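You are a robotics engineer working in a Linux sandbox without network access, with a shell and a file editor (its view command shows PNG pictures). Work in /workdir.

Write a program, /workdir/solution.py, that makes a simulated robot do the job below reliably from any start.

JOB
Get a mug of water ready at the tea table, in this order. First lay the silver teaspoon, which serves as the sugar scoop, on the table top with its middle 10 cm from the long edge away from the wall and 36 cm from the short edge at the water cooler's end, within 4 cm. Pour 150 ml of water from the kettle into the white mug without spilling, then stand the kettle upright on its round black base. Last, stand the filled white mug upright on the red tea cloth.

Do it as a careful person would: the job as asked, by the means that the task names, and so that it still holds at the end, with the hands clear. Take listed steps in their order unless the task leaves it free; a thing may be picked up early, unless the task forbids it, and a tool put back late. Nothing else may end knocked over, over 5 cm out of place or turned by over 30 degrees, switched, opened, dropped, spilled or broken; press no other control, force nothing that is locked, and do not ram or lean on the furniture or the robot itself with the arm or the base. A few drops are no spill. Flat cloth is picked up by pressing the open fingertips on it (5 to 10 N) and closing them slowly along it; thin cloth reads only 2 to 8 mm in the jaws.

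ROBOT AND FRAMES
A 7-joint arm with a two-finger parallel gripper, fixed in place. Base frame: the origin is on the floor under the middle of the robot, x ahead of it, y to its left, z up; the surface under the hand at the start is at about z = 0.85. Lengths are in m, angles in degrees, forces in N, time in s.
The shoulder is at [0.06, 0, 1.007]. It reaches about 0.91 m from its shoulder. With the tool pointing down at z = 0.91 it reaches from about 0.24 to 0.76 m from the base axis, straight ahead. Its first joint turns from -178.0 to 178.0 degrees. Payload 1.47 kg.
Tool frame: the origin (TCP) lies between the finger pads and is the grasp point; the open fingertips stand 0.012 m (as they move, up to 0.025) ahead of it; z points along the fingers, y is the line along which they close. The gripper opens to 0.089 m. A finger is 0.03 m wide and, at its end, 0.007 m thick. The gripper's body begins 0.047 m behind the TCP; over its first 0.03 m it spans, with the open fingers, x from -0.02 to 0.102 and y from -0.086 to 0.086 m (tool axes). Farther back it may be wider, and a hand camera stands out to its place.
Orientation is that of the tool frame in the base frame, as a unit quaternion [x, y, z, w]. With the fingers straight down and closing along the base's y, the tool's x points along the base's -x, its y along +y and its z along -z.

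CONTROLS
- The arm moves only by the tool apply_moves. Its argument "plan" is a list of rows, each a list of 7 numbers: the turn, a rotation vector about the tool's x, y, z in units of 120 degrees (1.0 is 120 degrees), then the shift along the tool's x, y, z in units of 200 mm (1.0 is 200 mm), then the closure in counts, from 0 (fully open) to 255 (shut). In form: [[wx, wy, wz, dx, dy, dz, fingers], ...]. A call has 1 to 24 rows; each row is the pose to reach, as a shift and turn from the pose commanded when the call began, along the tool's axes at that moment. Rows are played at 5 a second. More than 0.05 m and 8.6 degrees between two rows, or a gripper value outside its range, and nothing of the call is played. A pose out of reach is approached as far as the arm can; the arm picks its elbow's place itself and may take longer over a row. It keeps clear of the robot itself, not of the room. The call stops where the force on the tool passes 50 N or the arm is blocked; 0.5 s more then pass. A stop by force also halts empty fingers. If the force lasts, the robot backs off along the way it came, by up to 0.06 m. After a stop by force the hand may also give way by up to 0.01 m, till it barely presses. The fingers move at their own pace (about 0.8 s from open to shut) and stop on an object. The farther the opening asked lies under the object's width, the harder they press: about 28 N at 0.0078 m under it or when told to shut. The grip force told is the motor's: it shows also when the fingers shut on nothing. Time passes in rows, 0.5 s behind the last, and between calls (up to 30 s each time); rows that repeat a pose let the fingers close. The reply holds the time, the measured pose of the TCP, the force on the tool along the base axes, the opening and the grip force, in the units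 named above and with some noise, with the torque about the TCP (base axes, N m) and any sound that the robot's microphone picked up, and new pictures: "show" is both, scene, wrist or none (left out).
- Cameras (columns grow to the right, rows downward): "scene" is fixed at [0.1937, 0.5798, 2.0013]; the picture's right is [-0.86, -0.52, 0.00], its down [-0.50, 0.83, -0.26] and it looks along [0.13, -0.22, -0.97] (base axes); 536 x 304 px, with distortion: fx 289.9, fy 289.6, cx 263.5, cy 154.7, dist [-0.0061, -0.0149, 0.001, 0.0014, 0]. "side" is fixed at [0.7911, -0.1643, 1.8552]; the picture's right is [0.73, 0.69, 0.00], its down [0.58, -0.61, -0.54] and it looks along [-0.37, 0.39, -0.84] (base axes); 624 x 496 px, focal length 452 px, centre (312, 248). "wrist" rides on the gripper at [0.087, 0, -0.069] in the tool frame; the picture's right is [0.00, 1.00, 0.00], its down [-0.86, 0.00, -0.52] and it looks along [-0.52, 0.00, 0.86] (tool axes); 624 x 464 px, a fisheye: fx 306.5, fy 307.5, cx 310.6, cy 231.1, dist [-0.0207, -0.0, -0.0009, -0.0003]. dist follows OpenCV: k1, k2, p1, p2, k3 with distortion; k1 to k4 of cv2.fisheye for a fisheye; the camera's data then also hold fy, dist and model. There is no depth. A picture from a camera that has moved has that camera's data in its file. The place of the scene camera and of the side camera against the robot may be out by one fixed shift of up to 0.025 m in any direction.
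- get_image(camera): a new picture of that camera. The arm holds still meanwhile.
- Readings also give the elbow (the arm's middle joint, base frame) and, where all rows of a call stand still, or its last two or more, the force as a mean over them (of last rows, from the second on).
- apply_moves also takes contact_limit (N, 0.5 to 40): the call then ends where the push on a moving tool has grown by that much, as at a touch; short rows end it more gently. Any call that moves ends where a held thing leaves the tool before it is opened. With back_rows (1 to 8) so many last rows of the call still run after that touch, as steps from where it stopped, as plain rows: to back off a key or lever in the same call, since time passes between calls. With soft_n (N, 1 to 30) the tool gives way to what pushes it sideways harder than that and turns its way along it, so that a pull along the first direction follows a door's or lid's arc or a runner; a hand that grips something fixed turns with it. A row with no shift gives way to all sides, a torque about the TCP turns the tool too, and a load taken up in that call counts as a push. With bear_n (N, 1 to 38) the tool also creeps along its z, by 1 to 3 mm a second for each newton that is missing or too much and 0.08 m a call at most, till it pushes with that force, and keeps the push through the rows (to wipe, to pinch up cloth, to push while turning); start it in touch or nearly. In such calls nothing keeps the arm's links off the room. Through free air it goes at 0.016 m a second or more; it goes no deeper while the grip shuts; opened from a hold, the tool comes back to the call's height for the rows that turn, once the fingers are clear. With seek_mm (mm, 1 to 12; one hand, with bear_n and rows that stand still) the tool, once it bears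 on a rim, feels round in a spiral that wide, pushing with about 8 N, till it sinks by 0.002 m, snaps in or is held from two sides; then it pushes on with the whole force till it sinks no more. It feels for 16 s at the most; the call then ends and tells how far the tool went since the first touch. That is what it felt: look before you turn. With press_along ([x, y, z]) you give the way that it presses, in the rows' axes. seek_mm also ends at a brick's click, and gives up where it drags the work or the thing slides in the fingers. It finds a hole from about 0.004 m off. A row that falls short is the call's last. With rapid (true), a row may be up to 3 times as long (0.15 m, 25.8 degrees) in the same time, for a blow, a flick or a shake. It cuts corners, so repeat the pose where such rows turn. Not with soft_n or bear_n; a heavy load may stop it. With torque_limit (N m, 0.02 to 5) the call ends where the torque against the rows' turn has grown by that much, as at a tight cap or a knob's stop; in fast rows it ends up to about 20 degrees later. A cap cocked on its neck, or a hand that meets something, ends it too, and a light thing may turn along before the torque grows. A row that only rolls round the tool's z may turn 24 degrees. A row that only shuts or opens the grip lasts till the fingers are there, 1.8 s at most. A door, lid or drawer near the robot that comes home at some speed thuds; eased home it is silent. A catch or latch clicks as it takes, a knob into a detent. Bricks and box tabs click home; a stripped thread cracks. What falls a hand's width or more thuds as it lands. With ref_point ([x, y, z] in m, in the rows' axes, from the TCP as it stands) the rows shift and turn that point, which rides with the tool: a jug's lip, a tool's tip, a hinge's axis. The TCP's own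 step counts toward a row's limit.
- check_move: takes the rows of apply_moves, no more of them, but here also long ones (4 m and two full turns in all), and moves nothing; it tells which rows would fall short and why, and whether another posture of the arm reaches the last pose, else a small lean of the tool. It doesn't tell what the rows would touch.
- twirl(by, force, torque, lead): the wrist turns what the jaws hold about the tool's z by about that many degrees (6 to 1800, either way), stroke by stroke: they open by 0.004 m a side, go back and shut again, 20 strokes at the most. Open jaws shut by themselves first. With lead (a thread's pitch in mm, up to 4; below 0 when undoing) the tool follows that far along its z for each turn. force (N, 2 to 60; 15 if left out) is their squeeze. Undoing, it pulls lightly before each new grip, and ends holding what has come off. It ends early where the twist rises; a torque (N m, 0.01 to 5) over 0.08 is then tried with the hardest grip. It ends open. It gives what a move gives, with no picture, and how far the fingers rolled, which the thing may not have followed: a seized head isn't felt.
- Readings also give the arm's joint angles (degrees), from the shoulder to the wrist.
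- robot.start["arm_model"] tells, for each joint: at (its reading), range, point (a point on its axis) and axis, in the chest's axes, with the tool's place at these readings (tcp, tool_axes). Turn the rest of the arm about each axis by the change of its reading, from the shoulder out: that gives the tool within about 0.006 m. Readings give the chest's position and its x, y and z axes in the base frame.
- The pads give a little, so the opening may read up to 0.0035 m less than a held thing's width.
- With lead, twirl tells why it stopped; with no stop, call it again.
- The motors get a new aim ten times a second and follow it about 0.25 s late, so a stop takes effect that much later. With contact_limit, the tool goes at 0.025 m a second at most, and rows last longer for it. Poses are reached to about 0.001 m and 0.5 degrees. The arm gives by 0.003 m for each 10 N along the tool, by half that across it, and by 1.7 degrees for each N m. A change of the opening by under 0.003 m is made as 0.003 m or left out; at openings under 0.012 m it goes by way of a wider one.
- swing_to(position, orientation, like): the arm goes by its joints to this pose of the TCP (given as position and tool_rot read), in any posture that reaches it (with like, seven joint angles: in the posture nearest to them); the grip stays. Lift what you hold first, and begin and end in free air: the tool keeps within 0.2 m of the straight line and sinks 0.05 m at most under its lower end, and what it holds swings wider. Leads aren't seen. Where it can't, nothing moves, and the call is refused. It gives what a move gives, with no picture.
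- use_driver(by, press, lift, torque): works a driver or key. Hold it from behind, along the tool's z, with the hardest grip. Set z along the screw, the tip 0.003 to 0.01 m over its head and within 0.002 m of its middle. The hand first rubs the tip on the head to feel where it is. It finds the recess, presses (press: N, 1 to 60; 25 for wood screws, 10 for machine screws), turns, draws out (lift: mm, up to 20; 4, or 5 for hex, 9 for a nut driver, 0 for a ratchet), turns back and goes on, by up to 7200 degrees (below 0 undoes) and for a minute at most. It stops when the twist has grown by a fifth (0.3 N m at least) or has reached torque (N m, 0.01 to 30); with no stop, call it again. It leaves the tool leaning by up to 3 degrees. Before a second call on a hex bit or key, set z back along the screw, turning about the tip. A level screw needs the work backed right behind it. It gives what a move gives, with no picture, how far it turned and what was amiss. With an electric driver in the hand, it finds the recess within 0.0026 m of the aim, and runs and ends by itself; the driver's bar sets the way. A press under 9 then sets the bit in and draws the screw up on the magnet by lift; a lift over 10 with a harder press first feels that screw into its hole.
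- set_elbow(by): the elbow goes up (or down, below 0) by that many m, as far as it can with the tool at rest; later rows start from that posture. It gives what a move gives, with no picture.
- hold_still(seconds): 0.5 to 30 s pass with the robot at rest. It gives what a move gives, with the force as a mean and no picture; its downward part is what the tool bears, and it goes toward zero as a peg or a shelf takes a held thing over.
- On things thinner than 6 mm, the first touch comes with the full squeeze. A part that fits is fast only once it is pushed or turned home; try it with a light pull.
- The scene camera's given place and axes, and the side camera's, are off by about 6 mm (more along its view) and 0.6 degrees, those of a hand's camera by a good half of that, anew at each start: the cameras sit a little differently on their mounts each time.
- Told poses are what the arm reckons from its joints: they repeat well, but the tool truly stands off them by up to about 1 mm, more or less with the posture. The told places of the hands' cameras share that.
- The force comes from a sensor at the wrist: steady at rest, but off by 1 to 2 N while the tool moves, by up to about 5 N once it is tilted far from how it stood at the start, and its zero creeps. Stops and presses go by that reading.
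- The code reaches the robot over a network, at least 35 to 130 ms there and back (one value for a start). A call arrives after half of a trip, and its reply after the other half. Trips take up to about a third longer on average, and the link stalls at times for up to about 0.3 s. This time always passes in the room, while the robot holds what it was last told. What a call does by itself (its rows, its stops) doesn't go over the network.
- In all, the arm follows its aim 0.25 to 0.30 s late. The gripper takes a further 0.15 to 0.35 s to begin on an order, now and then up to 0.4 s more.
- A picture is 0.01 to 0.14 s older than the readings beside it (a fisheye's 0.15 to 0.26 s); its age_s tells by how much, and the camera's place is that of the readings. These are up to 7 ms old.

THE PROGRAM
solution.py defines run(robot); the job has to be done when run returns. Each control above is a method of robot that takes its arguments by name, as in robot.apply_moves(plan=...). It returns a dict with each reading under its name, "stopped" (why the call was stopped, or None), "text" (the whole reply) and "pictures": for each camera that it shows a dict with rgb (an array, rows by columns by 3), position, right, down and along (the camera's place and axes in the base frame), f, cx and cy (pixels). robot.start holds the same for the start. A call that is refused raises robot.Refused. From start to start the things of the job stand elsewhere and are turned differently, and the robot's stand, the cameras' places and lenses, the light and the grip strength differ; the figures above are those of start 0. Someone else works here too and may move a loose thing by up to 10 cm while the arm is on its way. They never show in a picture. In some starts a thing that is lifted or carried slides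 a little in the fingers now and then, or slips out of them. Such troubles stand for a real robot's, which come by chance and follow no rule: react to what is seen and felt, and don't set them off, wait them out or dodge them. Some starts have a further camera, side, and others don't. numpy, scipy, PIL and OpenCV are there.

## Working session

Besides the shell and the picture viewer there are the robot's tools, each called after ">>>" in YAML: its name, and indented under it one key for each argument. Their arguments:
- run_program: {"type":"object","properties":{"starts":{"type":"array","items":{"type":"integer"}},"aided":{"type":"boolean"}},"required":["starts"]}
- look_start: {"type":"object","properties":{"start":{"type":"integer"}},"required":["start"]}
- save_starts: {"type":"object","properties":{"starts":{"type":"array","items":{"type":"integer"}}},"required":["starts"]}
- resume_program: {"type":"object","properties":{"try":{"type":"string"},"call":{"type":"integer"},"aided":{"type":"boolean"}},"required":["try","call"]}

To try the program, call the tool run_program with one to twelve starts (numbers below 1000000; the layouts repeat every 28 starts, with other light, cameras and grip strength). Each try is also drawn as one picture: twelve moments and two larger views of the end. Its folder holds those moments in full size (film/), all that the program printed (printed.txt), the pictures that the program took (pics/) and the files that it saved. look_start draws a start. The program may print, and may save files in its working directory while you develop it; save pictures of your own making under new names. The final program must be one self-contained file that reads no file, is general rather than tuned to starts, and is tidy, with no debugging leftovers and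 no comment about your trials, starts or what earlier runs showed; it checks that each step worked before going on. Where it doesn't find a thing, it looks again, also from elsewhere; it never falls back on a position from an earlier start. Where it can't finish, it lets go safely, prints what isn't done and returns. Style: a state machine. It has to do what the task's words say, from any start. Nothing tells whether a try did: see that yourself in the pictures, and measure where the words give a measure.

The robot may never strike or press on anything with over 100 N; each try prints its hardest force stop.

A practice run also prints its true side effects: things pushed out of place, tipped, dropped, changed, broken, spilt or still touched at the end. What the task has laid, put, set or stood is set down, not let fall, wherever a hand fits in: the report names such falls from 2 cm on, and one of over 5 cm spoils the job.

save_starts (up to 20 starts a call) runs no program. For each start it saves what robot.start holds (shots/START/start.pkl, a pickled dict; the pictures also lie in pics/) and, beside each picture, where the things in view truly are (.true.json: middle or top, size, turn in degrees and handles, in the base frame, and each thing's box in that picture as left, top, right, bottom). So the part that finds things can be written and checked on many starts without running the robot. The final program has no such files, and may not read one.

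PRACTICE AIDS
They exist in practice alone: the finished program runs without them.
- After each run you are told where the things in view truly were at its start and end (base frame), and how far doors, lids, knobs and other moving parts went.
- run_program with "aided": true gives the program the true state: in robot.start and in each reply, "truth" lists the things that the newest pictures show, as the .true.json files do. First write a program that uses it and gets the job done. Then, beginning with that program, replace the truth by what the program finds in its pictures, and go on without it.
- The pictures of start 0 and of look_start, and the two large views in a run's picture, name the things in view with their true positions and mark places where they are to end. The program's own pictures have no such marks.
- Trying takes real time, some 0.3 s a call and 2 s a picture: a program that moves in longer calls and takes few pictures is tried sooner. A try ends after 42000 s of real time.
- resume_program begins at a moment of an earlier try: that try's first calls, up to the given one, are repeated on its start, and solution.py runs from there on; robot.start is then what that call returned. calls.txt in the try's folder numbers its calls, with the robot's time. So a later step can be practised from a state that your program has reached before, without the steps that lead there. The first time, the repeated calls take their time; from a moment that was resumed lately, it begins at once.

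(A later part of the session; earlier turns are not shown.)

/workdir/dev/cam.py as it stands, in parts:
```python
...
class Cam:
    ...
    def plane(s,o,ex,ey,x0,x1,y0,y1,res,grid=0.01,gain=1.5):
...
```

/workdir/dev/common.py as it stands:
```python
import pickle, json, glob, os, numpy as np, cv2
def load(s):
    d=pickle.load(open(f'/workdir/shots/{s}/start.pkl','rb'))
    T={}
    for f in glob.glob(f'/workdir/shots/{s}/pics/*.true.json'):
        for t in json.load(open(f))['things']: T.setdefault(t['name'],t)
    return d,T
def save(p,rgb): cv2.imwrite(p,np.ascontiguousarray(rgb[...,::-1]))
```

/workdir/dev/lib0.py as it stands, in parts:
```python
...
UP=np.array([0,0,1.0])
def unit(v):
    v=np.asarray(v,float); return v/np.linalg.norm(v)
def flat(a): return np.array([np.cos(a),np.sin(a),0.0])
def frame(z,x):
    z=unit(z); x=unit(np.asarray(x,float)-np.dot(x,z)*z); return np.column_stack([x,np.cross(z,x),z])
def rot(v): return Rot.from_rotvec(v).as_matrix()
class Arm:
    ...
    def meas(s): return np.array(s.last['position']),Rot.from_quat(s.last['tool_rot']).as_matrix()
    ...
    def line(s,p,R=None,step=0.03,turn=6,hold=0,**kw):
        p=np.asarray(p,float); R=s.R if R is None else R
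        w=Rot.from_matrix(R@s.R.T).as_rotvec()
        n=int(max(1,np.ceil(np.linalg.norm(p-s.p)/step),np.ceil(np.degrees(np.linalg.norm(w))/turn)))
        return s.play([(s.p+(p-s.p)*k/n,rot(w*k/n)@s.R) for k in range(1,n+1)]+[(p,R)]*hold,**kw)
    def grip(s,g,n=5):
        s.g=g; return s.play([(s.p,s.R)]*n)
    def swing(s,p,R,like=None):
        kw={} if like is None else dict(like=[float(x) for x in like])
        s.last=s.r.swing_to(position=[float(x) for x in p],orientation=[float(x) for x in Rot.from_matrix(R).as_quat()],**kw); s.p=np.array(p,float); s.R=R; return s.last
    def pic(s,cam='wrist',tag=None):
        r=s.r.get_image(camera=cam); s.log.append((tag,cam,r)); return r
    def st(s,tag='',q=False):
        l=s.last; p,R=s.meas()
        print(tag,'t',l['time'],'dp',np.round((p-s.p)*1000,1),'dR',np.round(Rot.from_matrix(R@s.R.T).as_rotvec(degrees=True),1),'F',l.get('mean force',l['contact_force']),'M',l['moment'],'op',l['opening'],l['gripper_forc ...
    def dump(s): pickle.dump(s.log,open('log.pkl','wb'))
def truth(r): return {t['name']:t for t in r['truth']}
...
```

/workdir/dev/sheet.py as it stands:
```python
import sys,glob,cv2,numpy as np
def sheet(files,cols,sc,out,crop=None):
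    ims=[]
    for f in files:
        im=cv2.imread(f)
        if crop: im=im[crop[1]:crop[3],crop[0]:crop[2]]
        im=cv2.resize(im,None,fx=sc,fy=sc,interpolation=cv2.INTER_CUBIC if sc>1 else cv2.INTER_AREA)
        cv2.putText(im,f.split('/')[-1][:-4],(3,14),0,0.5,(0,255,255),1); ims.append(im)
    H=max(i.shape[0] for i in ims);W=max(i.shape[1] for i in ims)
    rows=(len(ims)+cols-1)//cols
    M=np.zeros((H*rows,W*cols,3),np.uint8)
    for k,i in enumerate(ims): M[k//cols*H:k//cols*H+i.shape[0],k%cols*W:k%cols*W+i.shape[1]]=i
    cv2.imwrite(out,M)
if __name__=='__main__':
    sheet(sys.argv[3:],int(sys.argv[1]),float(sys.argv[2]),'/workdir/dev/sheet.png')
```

View /workdir/dev/sheet.png

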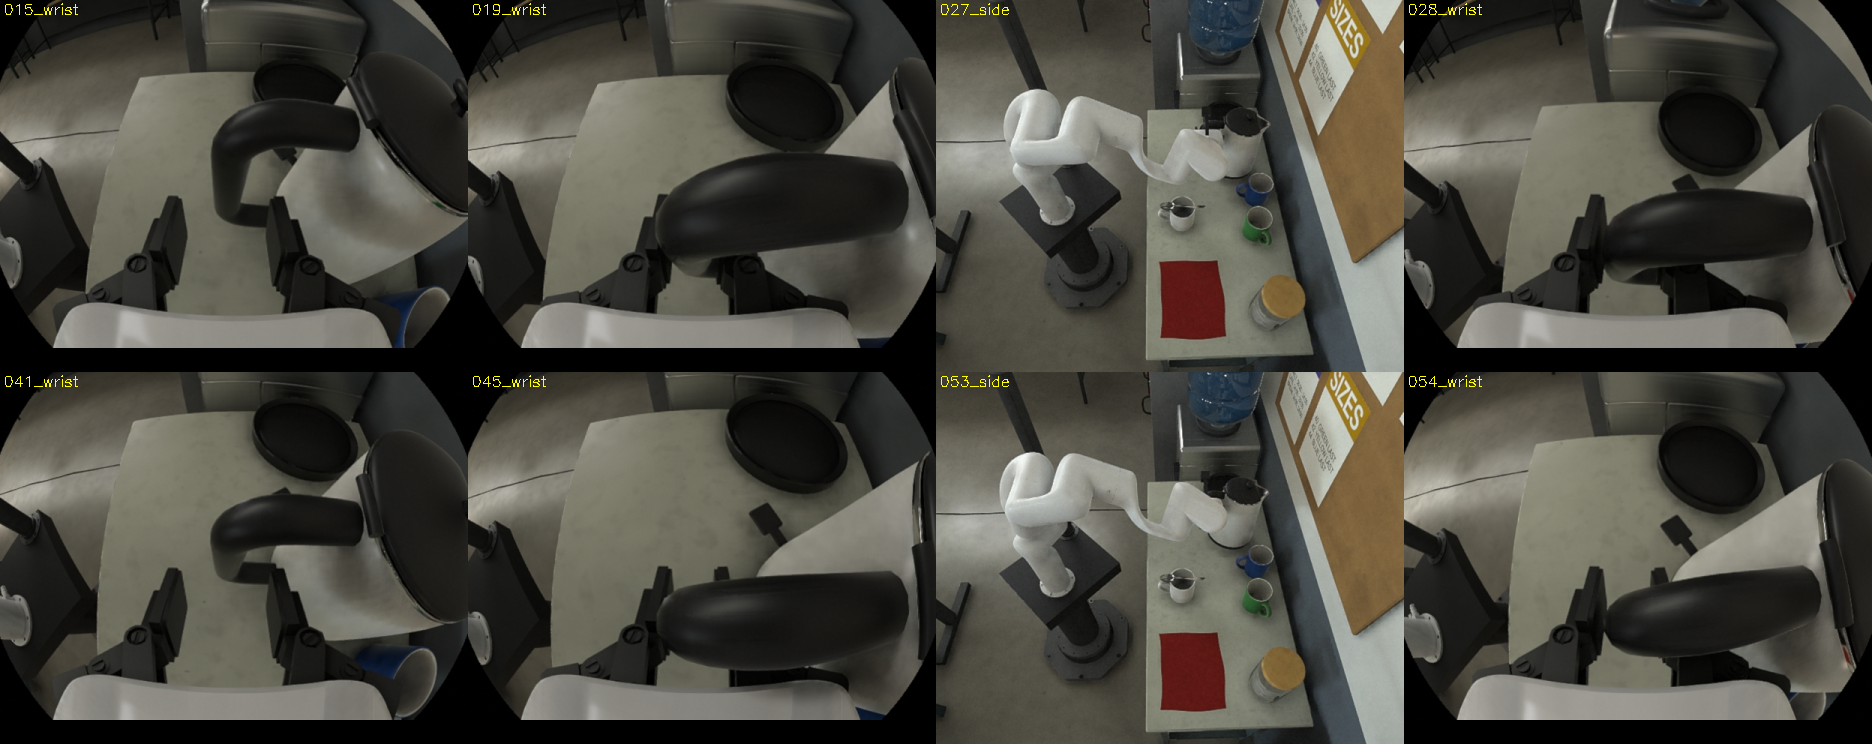

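```bash
cd /workdir/dev; cat > calib.py <<'E'
from common import *; from cam import *
import copy
from scipy.optimize import least_squares
from scipy.spatial.transform import Rotation as Rot
def feats(c):
    g=cv2.cvtColor(c.rgb,cv2.COLOR_RGB2GRAY)
    m=np.zeros(g.shape,np.uint8); cv2.circle(m,(int(c.c[0]),int(c.c[1])),305,255,-1); m[385:]=0
    m[255:,60:230]=0; m[255:,390:570]=0
    g=cv2.createCLAHE(3,(6,6)).apply(g)
    k,d=cv2.SIFT_create(2500,contrastThreshold=0.012,enable_precise_upscale=True).detectAndCompute(g,m)
    return c.ray(np.array([x.pt for x in k]))@c.R,np.sqrt(d/d.sum(1,keepdims=True))
def calibrate(cams,verbose=True):
    F=[feats(c) for c in cams]; A=[];B=[];I=[];J=[]
    for i in range(len(cams)):
        for j in range(i):
            if np.linalg.norm(cams[i].p-cams[j].p)<0.03: continue
            M=cv2.BFMatcher().knnMatch(F[i][1],F[j][1],2)
            for m,n in M:
                if m.distance<0.8*n.distance: A.append(F[i][0][m.queryIdx]);B.append(F[j][0][m.trainIdx]);I.append(i);J.append(j)
    A,B,I,J=map(np.array,(A,B,I,J)); Rs=np.array([c.R for c in cams]); Ps=np.array([c.p for c in cams])
    def res(x,k):
        D=Rot.from_rotvec(x[3:]).as_matrix(); R=Rs@D; P=Ps+Rs@x[:3]
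        a=np.einsum('nij,nj->ni',R[I[k]],A[k]); b=np.einsum('nij,nj->ni',R[J[k]],B[k]); t=P[J[k]]-P[I[k]]
        na=np.cross(t,a); nb=np.cross(t,b)
        return 306*np.sum(na*b,1)/np.sqrt(np.sum(na*na,1)+np.sum(nb*nb,1))
    x=np.zeros(6); k=np.abs(res(x,slice(None)))<12
    for sc in (3,1,0.4):
        s=least_squares(lambda x:np.r_[res(x,k),x[:3]/0.004*0.3,x[3:]/0.006*0.3],x,loss='cauchy',f_scale=sc,x_scale=0.003); x=s.x
    r=res(x,k)
    if verbose: print(len(A),k.sum(),(np.abs(r)<1).sum(),'med',np.median(np.abs(r)).round(2),'t',np.round(x[:3]*1000,1),'r',np.round(np.degrees(x[3:]),2),'sd',np.round(np.sqrt(np.diag(np.linalg.inv(s.jac.T@s.jac)))*0.4*np.r_[[1000]*3,[57]*3],2))
    return x
def fix(c,x):
    c=copy.copy(c); c.p=c.p+c.R@x[:3]; c.R=c.R@Rot.from_rotvec(x[3:]).as_matrix(); return c
if __name__=='__main__':
    L=pickle.load(open('../runs/003_start0/log.pkl','rb'))
    C={t:Cam(r['pictures'][c]) for t,c,r in L}; C['s']=Cam(load(0)[0]['pictures']['wrist'])
    x=calibrate(list(C.values()))
    calibrate([C[k] for k in ['s','top','k0','k90','mtop']]); calibrate([C[k] for k in ['s','ktop','k45','base','m0']])
    np.save('x0.npy',x)
    L=pickle.load(open('../runs/005_start0/log.pkl','rb'))
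    pre=[fix(Cam(r['pictures'][c]),x) for t,c,r in L if t=='pre']
    h=np.array([-1,-1,0])/2**.5; n=np.array([1,-1,0])/2**.5; Z=np.array([0,0,1.])
    k=np.array([0.4397,0.5315,0.85])
    ims=[c.plane(k,h,Z,-0.1,0.16,-0.02,0.24,0.0005) for c in [pre[0],fix(C['k90'],x),fix(C['k0'],x)]]
    m=np.array([0.461,0.240,0.85])
    ims2=[fix(C['ktop'],x).plane(k+[0,0,0.199],h,n,-0.1,0.16,-0.13,0.13,0.0005),fix(C['mtop2'],x).plane(m+[0,0,0.095],h,n,-0.13,0.13,-0.13,0.13,0.0005),fix(C['base'],x).plane([0.284,0.694,0.873],h,n,-0.13,0.13,-0.13,0.13,0.0005)]
    save('sheet.png',np.vstack([np.hstack(ims),np.hstack(ims2)]))
E
python3 calib.py
```

```text
2084 1016 587 med 0.73 t [ 3.9  2.8 -5.2] r [ 0.03  0.   -0.01] sd [0.12 0.28 0.35 0.03 0.02 0.03]
444 221 115 med 0.98 t [ 5.6  3.  -7.9] r [ 0.02 -0.2  -0.12] sd [0.74 0.72 0.87 0.08 0.08 0.08]
455 223 132 med 0.69 t [ 2.9  1.6 -3.5] r [-0.08  0.14 -0.05] sd [0.23 0.19 0.83 0.03 0.02 0.05]
```

View /workdir/dev/sheet.png

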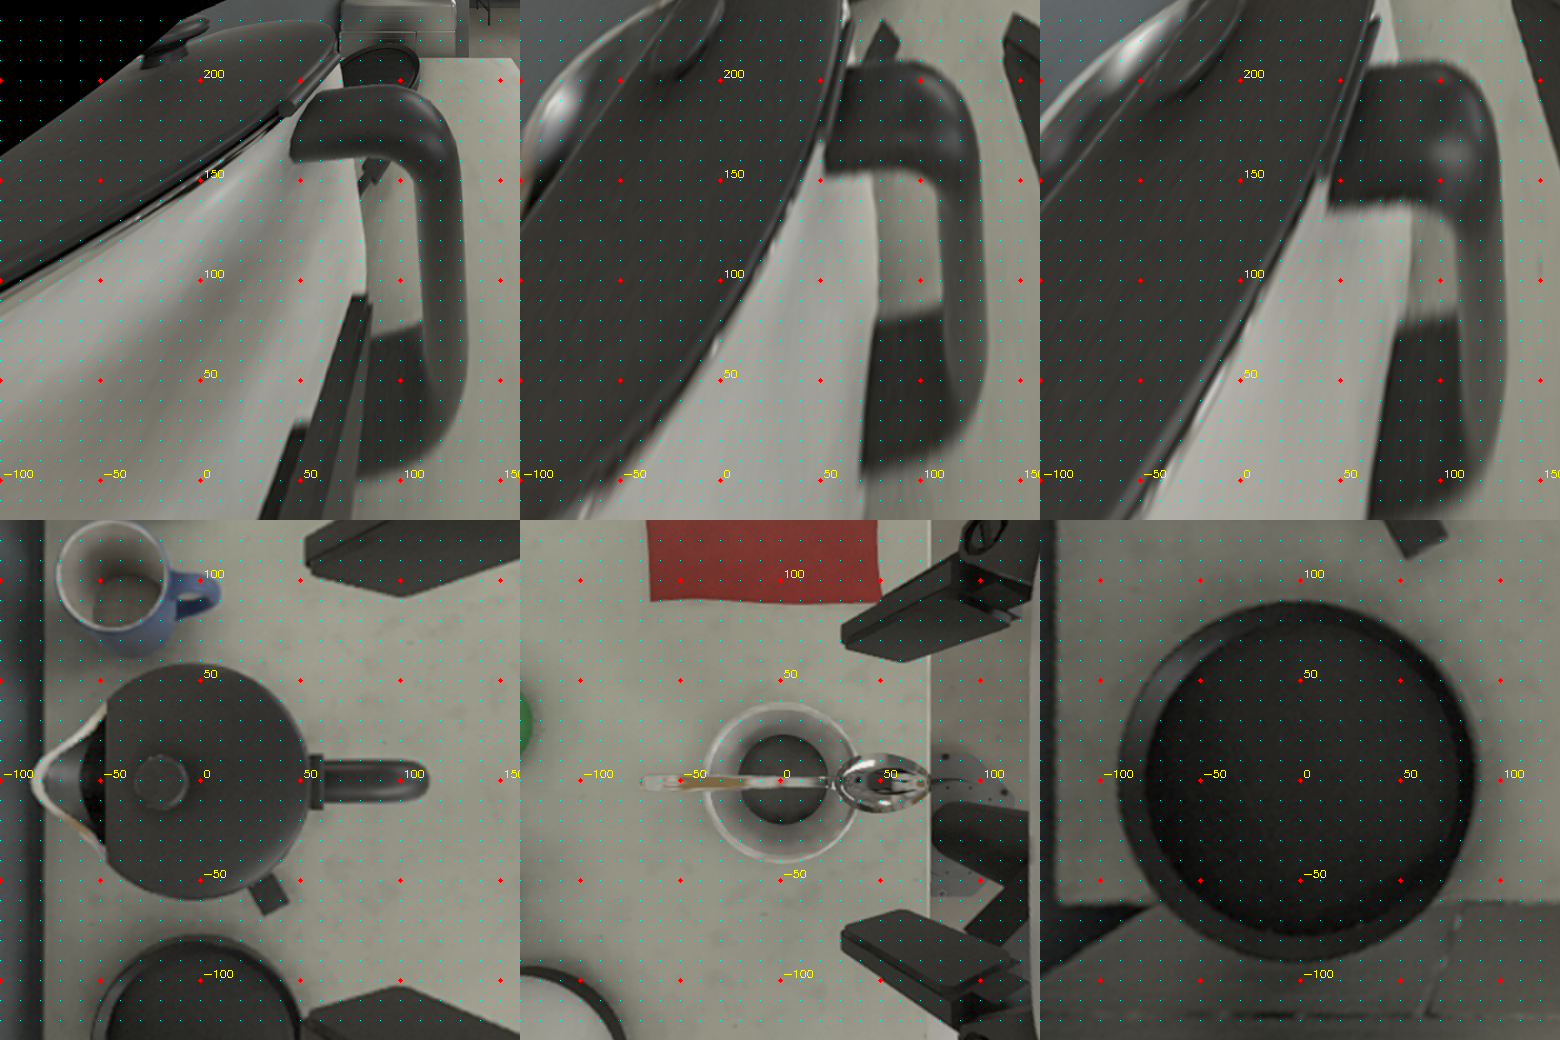

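```bash
cd /workdir/dev; cat > e4.py <<'E'
def kpose(r):
    T=truth(r); k=T['kettle']; l=T['kettle lid']
    y=-unit(l['axis'])
    d=np.array(l['centre'])-np.array(k['centre']); d-=y*(d@y); 
    A=frame(d,y); loc=frame([-0.0276,0,0.101],[0,1,0]); R=A@loc.T
    if (np.array(l['pivot'])-l['centre'])@R[:,0]<0:
        A=frame(d,-y); R=A@loc.T
    return np.array(l['centre'])-R@[0,0,0.199],R
LIP=np.array([-0.082,0,0.196])
def inhand(a,tag):
    c,K=kpose(a.last); p,R=a.meas()
    G=K.T@R; tcp=K.T@(p-c)
    print(tag,'tcp in kettle',np.round(tcp*1000),'rot',np.round(Rot.from_matrix(a.G0@G.T).as_rotvec(degrees=True),1),'tilt',np.round(np.degrees(np.arccos(K[2,2])),1),'lip',np.round(c+K@LIP,3),'lid',truth(a.last)['kettle lid']['now'])
    return tcp,G
def run(robot):
    a=Arm(robot); T=truth(robot.start)
    sp=T['teaspoon']; d=flat(np.radians(sp['yaw'])); c=np.array(sp['centre'])
    R=frame(-UP,-d); a.grip(170,3); a.swing(c+UP*0.12,R); a.line(c+UP*0.05); a.line(c+UP*0.015,step=0.01,contact_limit=4); a.grip(255); a.st('spoon'); a.pic('wrist','spoon')
    a.line(c+UP*0.08,step=0.015); g=np.array([0.339,0.339,0.93]); a.line(g,step=0.02); a.line(g-UP*0.04); a.line(g-UP*0.07,step=0.003,contact_limit=2); a.st('spoon down'); print(a.last['position'],truth(a.last).get('teaspoon'))
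    a.grip(170); a.line(g+UP*0.2); a.grip(120,2)
    k=T['kettle']; h=flat(np.radians(k['yaw'])); c=np.array(k['centre'])-0.0276*h; c[2]=0.85
    K=frame(UP,h); tilt=np.radians(30)
    a.G0=rot([0,-np.radians(3),0])@frame([0,-np.cos(tilt),-np.sin(tilt)],UP); R=K@a.G0; z=R[:,2]; g=c+K@[0.119,0,0.138]
    a.swing(g-0.10*z+UP*0.03,R,like=[4,21,29,102,49,81,-120]); a.line(g-0.06*z); a.last=robot.hold_still(seconds=2); a.st('pre',1); a.pic('side')
    a.line(g,step=0.01,contact_limit=5); a.st('at')
    a.grip(255,8); a.st('grip'); inhand(a,'grip'); a.pic('wrist','grip')
    a.line(g+UP*0.03,step=0.003,hold=3); a.st('lift'); inhand(a,'lift')
    a.line(g+UP*0.13,step=0.008,hold=3); a.st('lift'); tcp,G=inhand(a,'lift'); a.pic('wrist','lift'); a.pic('side')
    mug=np.array(T['mug']['centre'])-0.019*flat(np.radians(T['mug']['yaw'])); mug[2]=0.945
    f=flat(np.radians(-30))
    def pose(th,up,back):
        K=rot(np.cross(UP,f)*np.radians(th))@frame(UP,-f)
        return mug+UP*up-f*back+K@(tcp-LIP),K@G
    a.line(*pose(0,0.21,0.03),step=0.012,turn=3,hold=3); a.st('over',1); tcp,G=inhand(a,'over')
    a.line(*pose(20,0.15,0.03),step=0.012,turn=3,hold=3); a.st('20',1); tcp,G=inhand(a,'20')
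    a.line(*pose(40,0.09,0.02),step=0.012,turn=3,hold=3); a.st('40',1); tcp,G=inhand(a,'40')
    a.line(*pose(50,0.06,0.012),step=0.012,turn=2,hold=3); a.st('50',1); tcp,G=inhand(a,'50'); a.pic('wrist','50');a.pic('side')
    for i in range(8): a.last=robot.hold_still(seconds=8); a.st('still')
    w0=a.last['mean force'][2]
    for th in np.arange(54,95,1.0):
        a.line(*pose(th,max(0.025,0.06-(th-50)*0.002),0.012),hold=8); a.st('th %.0f'%th)
        extra=[l for l in a.last['text'].split('\n') if 'sound' in l or 'hear' in l]
        if extra: print(extra)
        if th%6==0: inhand(a,'')
        if a.last['mean force'][2]-w0>1.3: break
    a.pic('wrist','pour');a.pic('side');a.pic('scene')
    for i in range(4): a.last=robot.hold_still(seconds=2); a.st('still')
    print(a.last['text'])
    a.line(*pose(50,0.06,0.012),step=0.012,turn=2,hold=3)
    for i in range(2): a.last=robot.hold_still(seconds=4); a.st('still')
    inhand(a,'back'); print(truth(a.last)['mug'])
    a.dump()
E
cat lib0.py e4.py > ../solution.py
```

```text
(no output)
```

>>> run_program:
  starts: [0]
  aided: true

```text
start 0: the program ran to its end; ended at 232 s after 81 calls; force stops 0; side effects: kettle tipped; spilled 5 ml or g; kettle is still touched; something was spilt; picture: runs/006_start0/film.png
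truly, at the start (base frame, m): teaspoon middle [0.461, 0.24, 0.951], turned -135.0 degrees; tea table top top [0.498, 0.357, 0.85], turned -45.0 degrees; kettle middle [0.42, 0.512, 0.948], turned -135.0 degrees; mug middle [0.448, 0.227, 0.897], turned -135.0 degrees; kettle base middle [0.284, 0.694, 0.861], turned -130.0 degrees; tea cloth middle [0.646, 0.078, 0.851], its own corners [[0.502, 0.089, 0.851], [0.656, -0.063, 0.851], [0.784, 0.064, 0.851], [0.63, 0.216, 0.851]], 100% lying open; kettle lid middle [0.44, 0.531, 1.049], turned to -0.0 degrees (shut 0.0, open 82.0)
truly, at the end (base frame, m): tea table top top [0.498, 0.357, 0.85], turned -45.0 degrees; kettle middle [0.325, 0.319, 1.027], turned 153.0 degrees; mug middle [0.448, 0.227, 0.897], turned -135.0 degrees; kettle base middle [0.284, 0.694, 0.861], turned -130.0 degrees; tea cloth middle [0.646, 0.078, 0.851], its own corners [[0.502, 0.089, 0.851], [0.656, -0.063, 0.851], [0.784, 0.064, 0.851], [0.63, 0.216, 0.851]], 100% lying open; kettle lid middle [0.41, 0.278, 1.072], turned to -0.0 degrees (shut 0.0, open 82.0); kettle switch middle [0.301, 0.438, 0.995], turned to -0.0 degrees (shut 0.0, open 14.0); mug middle [0.571, 0.465, 0.897], turned -135.0 degrees; mug middle [0.669, 0.364, 0.897], turned -25.0 degrees
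truly, parts that move: kettle lid turns from 0 (shut) to 82 (open) degrees: -0 at the start, -0 to -0 on the way, -0 at the end; kettle switch turns from 0 (shut) to 14 (open) degrees: -0 at the start, -0 to -0 on the way, -0 at the end
224 27.9
th 78 t 190.4 dp [-0.6  0.8  0.6] dR [-0.4  0.   0.1] F [0.4, -0.01, -12.35] M [-0.26, -0.44, 0.05] op 0.0224 27.7
 tcp in kettle [118.  -2. 139.] rot [ 7.2  1.  -2.3] tilt 76.9 lip [0.458 0.255 0.972] lid -0.0
th 79 t 192.8 dp [-1.   0.4  1. ] dR [-0.1  0.1  0.2] F [0.36, 0.01, -12.24] M [-0.27, -0.45, 0.04] op 0.0224 27.5
th 80 t 195.2 dp [-0.6  0.6  0.7] dR [-0.4  0.1  0.3] F [0.21, 0.01, -11.93] M [-0.29, -0.46, 0.02] op 0.0224 28.3
th 81 t 197.6 dp [-0.5  0.5  1.1] dR [-0.1 -0.1  0.2] F [0.31, 0.03, -11.58] M [-0.32, -0.47, 0.03] op 0.0224 27.5
th 82 t 200.0 dp [-0.6  1.6  1.2] dR [-0.3 -0.2  0.2] F [0.22, 0.09, -11.47] M [-0.3, -0.49, 0.02] op 0.0228 27.8
th 83 t 202.4 dp [-1.1  0.9  1.3] dR [-0.2 -0.   0.2] F [0.22, 0.18, -11.26] M [-0.31, -0.49, 0.02] op 0.0228 27.9
th 84 t 204.8 dp [-0.3  1.   1.6] dR [-0.5 -0.1  0.2] F [0.32, 0.14, -11.1] M [-0.28, -0.51, 0.04] op 0.0228 27.9
 tcp in kettle [118.  -2. 139.] rot [ 7.3  0.8 -2.6] tilt 82.9 lip [0.458 0.254 0.973] lid -0.0
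th 85 t 207.3 dp [-0.8  0.7  1.3] dR [-0.3  0.   0.3] F [0.36, 0.09, -10.78] M [-0.31, -0.52, 0.04] op 0.0228 27.8
still t 210.1 dp [-0.8  0.7  1.3] dR [-0.3  0.   0.3] F [0.35, 0.09, -10.61] M [-0.31, -0.52, 0.02] op 0.0228 27.7
still t 212.7 dp [-0.8  0.7  1.3] dR [-0.1  0.   0.3] F [0.35, 0.05, -10.51] M [-0.32, -0.51, 0.03] op 0.0228 28.0
still t 215.3 dp [-0.8  0.7  1.3] dR [-0.1  0.   0.3] F [0.35, 0.03, -10.48] M [-0.3, -0.51, 0.04] op 0.0228 27.4
still t 217.8 dp [-0.8  0.7  1.3] dR [-0.1  0.   0.3] F [0.36, 0.04, -10.51] M [-0.3, -0.52, 0.05] op 0.0228 28.6
time: 217.8
position: [0.3863, 0.2849, 1.1661]
tool_rot: [-0.683, -0.006, -0.045, 0.729]
contact_force: [0.4, 0.0, -10.5]
mean force: [0.36, 0.04, -10.51]
moment: [-0.3, -0.52, 0.05]
opening: 0.0228
gripper_force: 28.6
joint angles: [9.5, -26.7, -0.3, 146.5, 99.4, 81.2, -35.0]
elbow: [-0.023, -0.014, 1.2919]
chest position: [-0.0, 0.0001, 1.0069]
chest axes: [[1.0, 0.0, -0.0001], [0.0, 1.0, -0.0001], [0.0001, 0.0001, 1.0]]
still t 227.2 dp [-0.8  0.6  0.7] dR [-0.3 -0.  -0.1] F [0.21, 0.02, -10.52] M [0.09, 0.16, 0.03] op 0.0224 28.2
still t 231.8 dp [-0.8  0.6  0.7] dR [-0.3 -0.  -0.1] F [0.13, 0.01, -10.55] M [0.09, 0.16, 0.02] op 0.0224 28.5
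back tcp in kettle [118.  -2. 140.] rot [ 7.2  0.7 -2.7] tilt 49.2 lip [0.456 0.255 1.008] lid -0.0
{'name': 'mug', 'centre': [0.669, 0.364, 0.897], 'size': [0.116, 0.078, 0.095], 'yaw': -25.0, 'tilt': 0, 'foot_top_z': [0.85, 0.945], 'handles': [[0.717, 0.341, 0.905]]}
```

```bash
cd /workdir; R=$(ls -d runs/* | tail -1); head -48 $R/printed.txt | cut -c1-200 ; python3 dev/sheet.py 4 0.75 $(ls $R/pics/*.png | grep -v 000_ | sed '2d;5d')
```

```text
spoon t 10.5 dp [ 0.2 -0.5  0. ] dR [0.1 0.1 0. ] F [0.01, -0.09, 0.07] M [0.02, 0.0, 0.01] op 0.0068 27.5
STOP stopped in row 7: the force on the tool changed by as much as was asked; the commanded pose now lies on the row's line, as far along as the tool got
spoon down t 17.9 dp [0. 0. 0.] dR [0. 0. 0.] F [-0.2, 0.0, 0.5] M [-0.01, -0.01, 0.01] op 0.0068 27.3
[0.3391, 0.3394, 0.8748] {'name': 'teaspoon', 'centre': [0.339, 0.339, 0.86], 'size': [0.14, 0.029, 0.014], 'yaw': -136.0, 'tilt': 3, 'foot_top_z': [0.851, 0.869], 'handles': [[0.352, 0.353, 0.859]]}
pre t 30.8 dp [-0.1 -0.5  0. ] dR [-0.3  0.1  0.1] F [0.12, 0.19, -0.01] M [-0.02, 0.01, 0.04] op 0.0468 0.1 q [   0   23   34   98   46   83 -114]
at t 33.9 dp [-0.6  0.3  0. ] dR [-0.3  0.1  0.1] F [0.0, 0.3, 0.0] M [-0.03, -0.01, 0.02] op 0.0468 0.1
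grip t 36.7 dp [-0.2  0.2  0.2] dR [-0.4  0.3  0. ] F [1.13, 1.3, 0.01] M [-0.19, 0.1, -0.01] op 0.0228 27.5
grip tcp in kettle [119.  -1. 138.] rot [-0.1  0.4 -0. ] tilt 0.0 lip [0.498 0.589 1.046] lid -0.0
lift t 41.0 dp [-0.3  0.3  0.3] dR [-0.5  0.   0. ] F [0.09, 0.17, -12.62] M [-0.9, 0.99, 0.03] op 0.0232 28.0
lift tcp in kettle [119.  -1. 138.] rot [ 1.4 -0.8 -2.1] tilt 2.0 lip [0.502 0.586 1.072] lid -0.0
lift t 44.8 dp [ 0.   0.2 -0.2] dR [-0.1  0.3 -0. ] F [0.13, 0.22, -12.37] M [-0.91, 0.98, 0.03] op 0.0232 28.2
lift tcp in kettle [118.  -1. 137.] rot [ 1.8 -1.4 -2.4] tilt 2.3 lip [0.503 0.584 1.171] lid -0.0
over t 52.6 dp [ 0.  -0.1  0. ] dR [-0.   0.1  0. ] F [-0.1, 0.23, -12.51] M [0.62, 1.16, -0.03] op 0.024 27.5 q [ 11 -67  42 158  91  42 -63]
over tcp in kettle [118.  -1. 138.] rot [ 3.4 -2.4 -4.4] tilt 2.1 lip [0.434 0.251 1.15 ] lid -0.0
20 t 55.3 dp [ 0.3 -0.3  0.2] dR [0.  0.2 0. ] F [-0.23, 0.23, -12.47] M [0.46, 0.86, -0.01] op 0.024 28.2 q [ 14 -62  33 158  96  48 -59]
20 tcp in kettle [119.  -0. 138.] rot [ 3.8 -2.3 -4.8] tilt 20.0 lip [0.436 0.255 1.095] lid -0.0
40 t 57.9 dp [-0.2  0.4 -0.9] dR [-0.3 -0.  -0.2] F [-0.12, 0.11, -12.52] M [0.22, 0.51, -0.02] op 0.0228 27.7 q [ 13 -54  23 157  98  56 -55]
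40 tcp in kettle [119.   0. 140.] rot [ 3.5  0.2 -4.9] tilt 37.3 lip [0.446 0.248 1.042] lid -0.0
50 t 60.5 dp [-0.2  0.5 -0.4] dR [-0.1  0.1 -0. ] F [-0.18, 0.11, -12.51] M [0.07, 0.2, -0.02] op 0.0228 27.8 q [ 13 -46  15 156  98  63 -53]
50 tcp in kettle [119.  -1. 139.] rot [ 3.8  0.3 -5.2] tilt 49.9 lip [0.451 0.245 1.005] lid -0.0
still t 69.3 dp [-0.2  0.6 -0.4] dR [-0.1  0.1 -0. ] F [-0.17, 0.05, -12.39] M [0.07, 0.2, -0.03] op 0.0228 27.6
still t 77.9 dp [-0.2  0.6 -0.4] dR [-0.1  0.1 -0. ] F [-0.03, 0.02, -12.35] M [0.06, 0.21, 0.0] op 0.0228 27.7
still t 86.4 dp [-0.2  0.6 -0.4] dR [-0.1  0.1 -0. ] F [0.08, 0.1, -12.33] M [0.05, 0.21, -0.01] op 0.0228 27.6
still t 95.0 dp [-0.2  0.6 -0.4] dR [-0.1  0.1 -0. ] F [0.13, 0.2, -12.26] M [0.04, 0.22, 0.02] op 0.0228 27.7
still t 103.6 dp [-0.2  0.6 -0.4] dR [-0.1  0.1 -0. ] F [0.17, 0.17, -12.23] M [0.05, 0.22, 0.03] op 0.0228 27.6
still t 112.2 dp [-0.2  0.6 -0.4] dR [-0.1  0.1 -0. ] F [0.17, 0.14, -12.17] M [0.04, 0.22, 0.03] op 0.0228 27.3
still t 120.7 dp [-0.2  0.6 -0.4] dR [-0.1  0.1 -0. ] F [0.12, 0.15, -12.19] M [0.03, 0.22, 0.02] op 0.0228 27.9
still t 129.3 dp [-0.2  0.6 -0.4] dR [-0.1  0.1 -0. ] F [0.14, 0.18, -12.27] M [0.07, 0.21, 0.02] op 0.0228 28.0
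th 54 t 131.7 dp [-0.7  0.4  0. ] dR [-0.2  0.1  0.1] F [0.17, 0.21, -12.39] M [0.0, 0.12, 0.02] op 0.0228 27.4
 tcp in kettle [119.  -1. 140.] rot [ 3.7  0.9 -5. ] tilt 53.4 lip [0.451 0.247 0.998] lid -0.0
th 55 t 134.1 dp [-0.7  0.4 -0.8] dR [-0.1  0.   0.1] F [0.19, 0.21, -12.5] M [0.0, 0.1, 0.02] op 0.0228 28.4
th 56 t 136.5 dp [-0.7  0.5 -0.6] dR [-0.2  0.1 -0. ] F [0.16, 0.13, -12.47] M [-0.01, 0.07, 0.02] op 0.0228 27.9
th 57 t 138.9 dp [-0.6  0.6 -0.1] dR [-0.2  0.2  0. ] F [0.12, 0.14, -12.32] M [-0.04, 0.04, 0.01] op 0.0228 28.0
th 58 t 141.4 dp [-0.5  0.7  0.1] dR [-0.2  0.  -0. ] F [0.16, 0.19, -12.55] M [-0.02, 0.02, 0.03] op 0.0228 27.6
th 59 t 143.8 dp [-0.4  0.5  0. ] dR [-0.1  0.2 -0.1] F [0.12, 0.15, -12.49] M [-0.07, -0.01, 0.01] op 0.0228 27.8
th 60 t 146.2 dp [-0.6  0.9  0.1] dR [-0.3 -0.1 -0. ] F [0.15, 0.23, -12.41] M [-0.07, -0.03, 0.02] op 0.0228 28.0
 tcp in kettle [119.  -1. 139.] rot [ 3.9  0.9 -4.9] tilt 59.2 lip [0.452 0.246 0.987] lid -0.0
th 61 t 148.6 dp [-0.5  0.4 -0.2] dR [-0.1  0.  -0. ] F [0.07, 0.12, -12.29] M [-0.12, -0.05, 0.01] op 0.0228 28.4
th 62 t 151.0 dp [-0.7  0.6 -0. ] dR [-0.3  0.2 -0. ] F [0.34, 0.11, -12.36] M [-0.12, -0.08, 0.03] op 0.0228 28.2
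th 63 t 153.4 dp [-1.1  0.9 -0.1] dR [-0.4  0.1  0. ] F [0.22, 0.12, -12.44] M [-0.12, -0.1, 0.03] op 0.0228 27.7
th 64 t 155.8 dp [-0.4  1.1  0.1] dR [-0.1  0.1 -0. ] F [0.31, 0.19, -12.33] M [-0.16, -0.12, 0.02] op 0.0228 28.2
th 65 t 158.2 dp [-0.5  0.5 -0.1] dR [-0.1 -0.1  0. ] F [0.31, 0.14, -12.51] M [-0.11, -0.15, 0.04] op 0.0228 28.0
th 66 t 160.7 dp [-0.2  0.9 -0.3] dR [-0.1 -0.1 -0. ] F [0.23, 0.13, -12.66] M [-0.12, -0.17, 0.01] op 0.0228 28.2
 tcp in kettle [118.  -0. 140.] rot [ 3.9  0.8 -5. ] tilt 65.4 lip [0.452 0.247 0.974] lid -0.0
th 67 t 163.1 dp [-0.6  0.7  0.3] dR [-0.3  0.2  0. ] F [0.2, 0.02, -12.63] M [-0.14, -0.2, 0.03] op 0.0228 27.9
th 68 t 165.5 dp [-0.1  0.9 -0. ] dR [-0.4 -0.   0. ] F [0.37, 0.18, -12.55] M [-0.18, -0.21, 0.05] op 0.0228 27.9
th 69 t 167.9 dp [-0.3  0.3 -0. ] dR [-0.3 -0.2  0. ] F [0.39, 0.11, -12.4] M [-0.18, -0.23, 0.04] op 0.0228 28.0
th 70 t 170.3 dp [-0.8  0.7  0. ] dR [-0.1  0.1  0.1] F [0.21, 0.17, -12.34] M [-0.23, -0.26, 0.03] op 0.0228 28.4
```

View /workdir/dev/sheet.png

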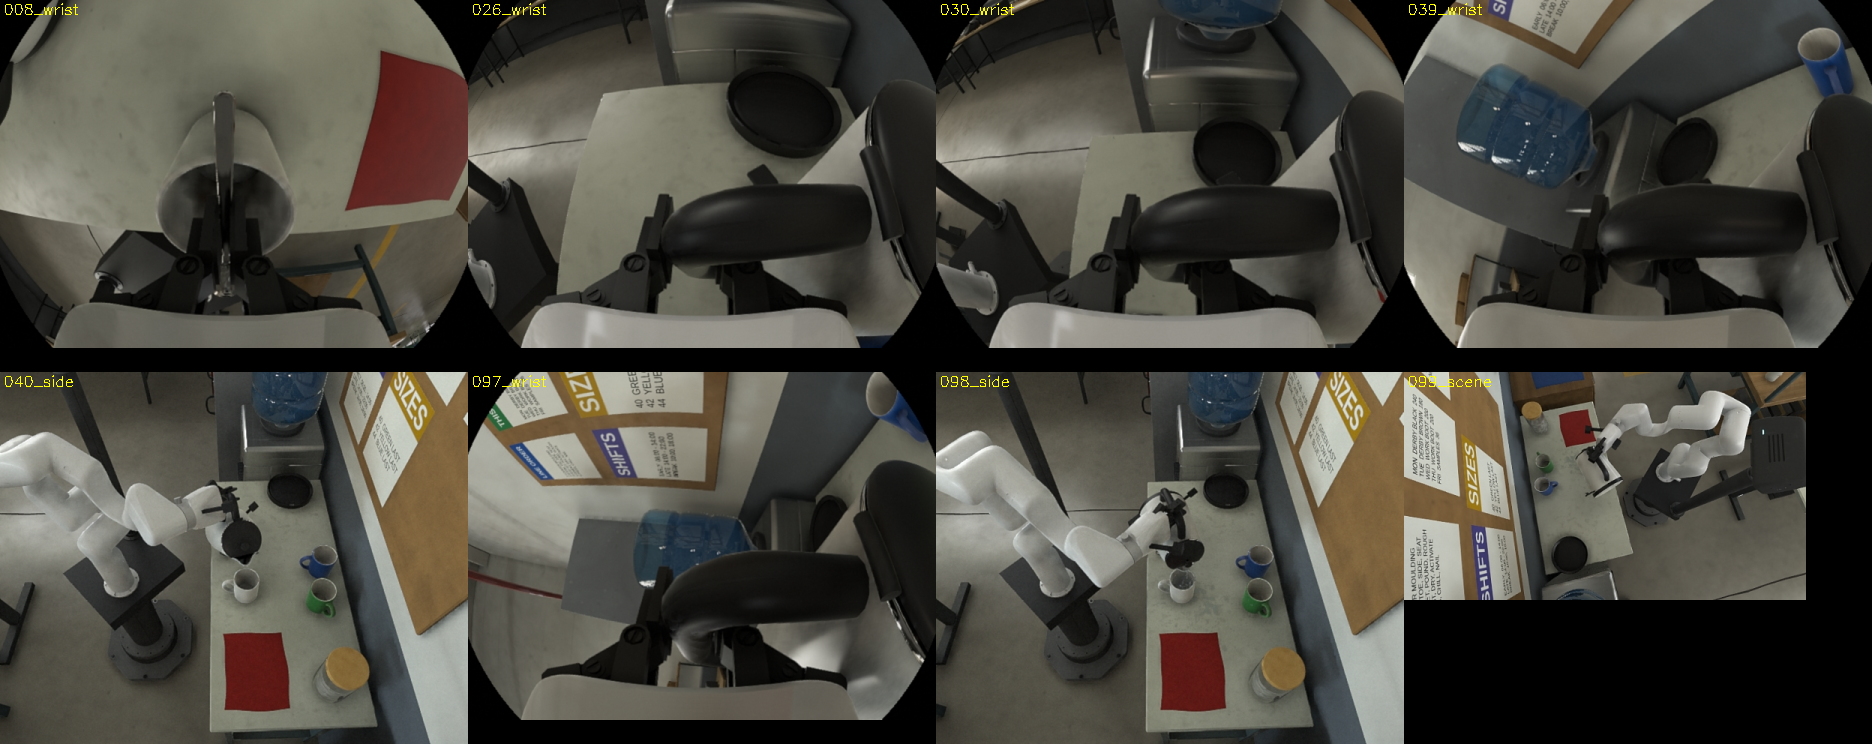

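```bash
cd /workdir; R=$(ls -d runs/* | tail -1); sed -n 49,57p $R/printed.txt | cut -c1-200 ; python3 - <<'E'
import cv2,numpy as np
a=cv2.imread('runs/006_start0/pics/098_side.png')[140:360,230:450]; b=cv2.imread('runs/006_start0/pics/040_side.png')[140:360,230:450]
c=cv2.imread('runs/006_start0/pics/099_scene.png')[50:200,170:320]
cv2.imwrite('dev/sheet.png',np.hstack([cv2.resize(x,(560,560),interpolation=cv2.INTER_CUBIC) for x in (b,a,c)]))
E
```

```text
th 71 t 172.7 dp [-0.2  0.8  0.5] dR [-0.3 -0.2  0.1] F [0.18, 0.17, -12.42] M [-0.22, -0.28, -0.01] op 0.0228 27.9
th 72 t 175.1 dp [-0.9  1.2  0.3] dR [-0.1 -0.   0.1] F [0.24, 0.11, -12.29] M [-0.24, -0.31, 0.02] op 0.0228 28.1
 tcp in kettle [118.  -0. 138.] rot [ 3.9  0.3 -5. ] tilt 72.0 lip [0.452 0.248 0.971] lid -0.0
th 73 t 177.5 dp [-0.4  1.5  0.4] dR [-0.3  0.2  0.1] F [0.29, 0.24, -12.42] M [-0.24, -0.34, 0.03] op 0.0228 28.1
th 74 t 179.9 dp [-0.8  0.7  0.1] dR [-0.2  0.1  0.1] F [0.27, 0.17, -12.5] M [-0.26, -0.35, 0.02] op 0.0228 27.9
th 75 t 182.3 dp [-0.5  1.1 -0.2] dR [-0.  -0.1  0.1] F [0.24, 0.03, -12.43] M [-0.26, -0.36, 0.02] op 0.0224 28.4
th 76 t 185.6 dp [-0.6  0.4  0.5] dR [-0.2  0.1  0.1] F [0.31, 0.05, -12.37] M [-0.27, -0.38, 0.04] op 0.0224 28.0
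th 77 t 188.0 dp [-0.2  0.5  0.8] dR [-0.1 -0.1  0.1] F [0.2, 0.05, -12.55] M [-0.26, -0.41, 0.01] op 0.0224 27.9
th 78 t 190.4 dp [-0.6  0.8  0.6] dR [-0.4  0.   0.1] F [0.4, -0.01, -12.35] M [-0.26, -0.44, 0.05] op 0.0224 27.7
```

View /workdir/dev/sheet.png

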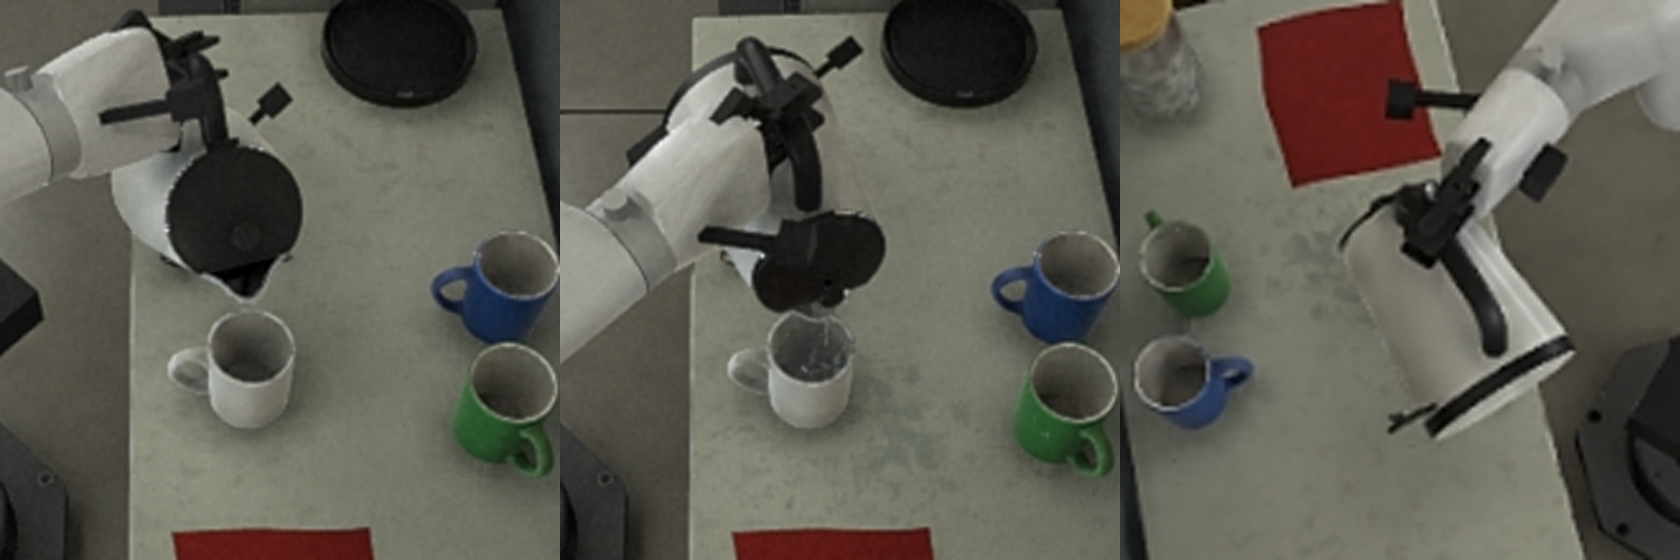

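```bash
cd /workdir/dev; cat > room.py <<'E'
from calib import *
x=np.load('x0.npy')
L=pickle.load(open('../runs/003_start0/log.pkl','rb'))
C={t:fix(Cam(r['pictures'][c]),x) for t,c,r in L}
L=pickle.load(open('../runs/006_start0/log.pkl','rb'))
C.update({'p'+t:fix(Cam(r['pictures'][c]),x) for t,c,r in L if c=='wrist' and t})
o=np.array([0.498,0.357,0.85]);u=np.array([1,-1,0])/2**.5;v=np.array([1,1,0])/2**.5;Z=np.array([0,0,1.])
def best(a,b,mk,rng):
    out=[]
    for d in rng:
        A=cv2.cvtColor(C[a].plane(*mk(d),grid=0),cv2.COLOR_RGB2GRAY).astype('f4');B=cv2.cvtColor(C[b].plane(*mk(d),grid=0),cv2.COLOR_RGB2GRAY).astype('f4')
        m=cv2.erode(((A>15)&(B>15)).astype('u1'),np.ones((21,21)))>0
        A-=cv2.GaussianBlur(A,(0,0),4);B-=cv2.GaussianBlur(B,(0,0),4)
        out.append(np.corrcoef(A[m],B[m])[0,1])
    return rng[int(np.argmax(out))].round(3),np.max(out).round(2)
for a,b in [('top','k45'),('ktop','k45'),('top','ktop')]:
    print('wall',best(a,b,lambda d:(o+v*d,u,Z,-0.4,0.2,0.05,0.3,0.002),np.arange(0.22,0.32,0.003)))
print('board',best('ppour','p50',lambda d:(o+v*d,u,Z,-0.7,-0.3,0.35,0.7,0.002),np.arange(0.2,0.32,0.003)))
for a,b in [('base','pgrip'),('base','plift'),('ktop','plift')]:
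    print('cooler',best(a,b,lambda d:(o+u*d,v,Z,-0.15,0.25,0.01,0.25,0.002),np.arange(-0.56,-0.44,0.003)))
ims=[C[k].plane(o-u*0.49,v,Z,-0.25,0.35,-0.05,0.55,0.0012,grid=0.05) for k in ['base','plift','p50']]
d,T=load(16); s=Cam(d['pictures']['side']); o16=np.array(T['tea table top']['top'])
d,T=load(15); s15=Cam(d['pictures']['side']); o15=np.array(T['tea table top']['top'])
ims2=[C['top'].plane(o,u,v,-0.6,0.6,-0.3,0.3,0.0012,grid=0.05),s15.plane(o15+v*0.255,u,Z,0.1,1.0,-0.1,0.8,0.0018,grid=0.05)]
save('sheet.png',np.vstack([np.hstack([i[:500,:500] for i in ims]),np.hstack([i[:500] for i in ims2])[:,:1500]]))
E
python3 room.py
```

```text
wall (np.float64(0.244), np.float64(0.75))
wall (np.float64(0.247), np.float64(0.75))
wall (np.float64(0.259), np.float64(0.94))
board (np.float64(0.233), np.float64(0.88))
cooler (np.float64(-0.5), np.float64(0.14))
cooler (np.float64(-0.56), np.float64(0.57))
cooler (np.float64(-0.506), np.float64(0.09))
```

View /workdir/dev/sheet.png

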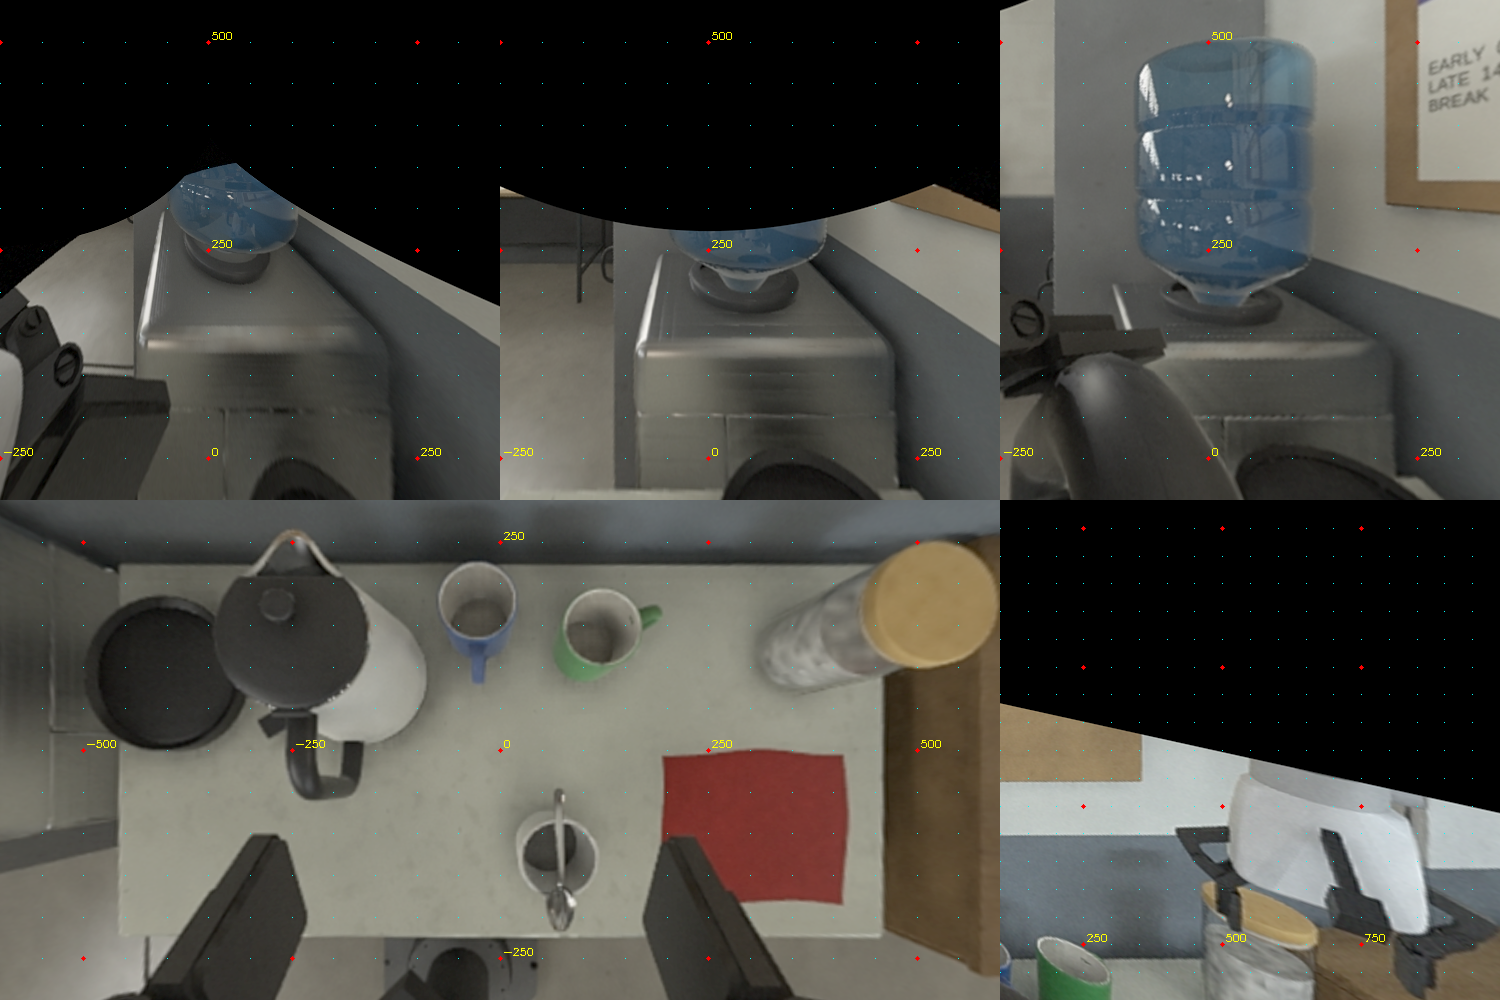

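```bash
cd /workdir/dev; cat > e5.py <<'E'
def run(robot):
    D=[]
    for i in range(220):
        r=robot.hold_still(seconds=1.5); D.append([r['time'],*r['mean force'],*r['moment']])
    np.save('noise.npy',np.array(D))
E
cat lib0.py e5.py > ../solution.py
```

```text
(no output)
```

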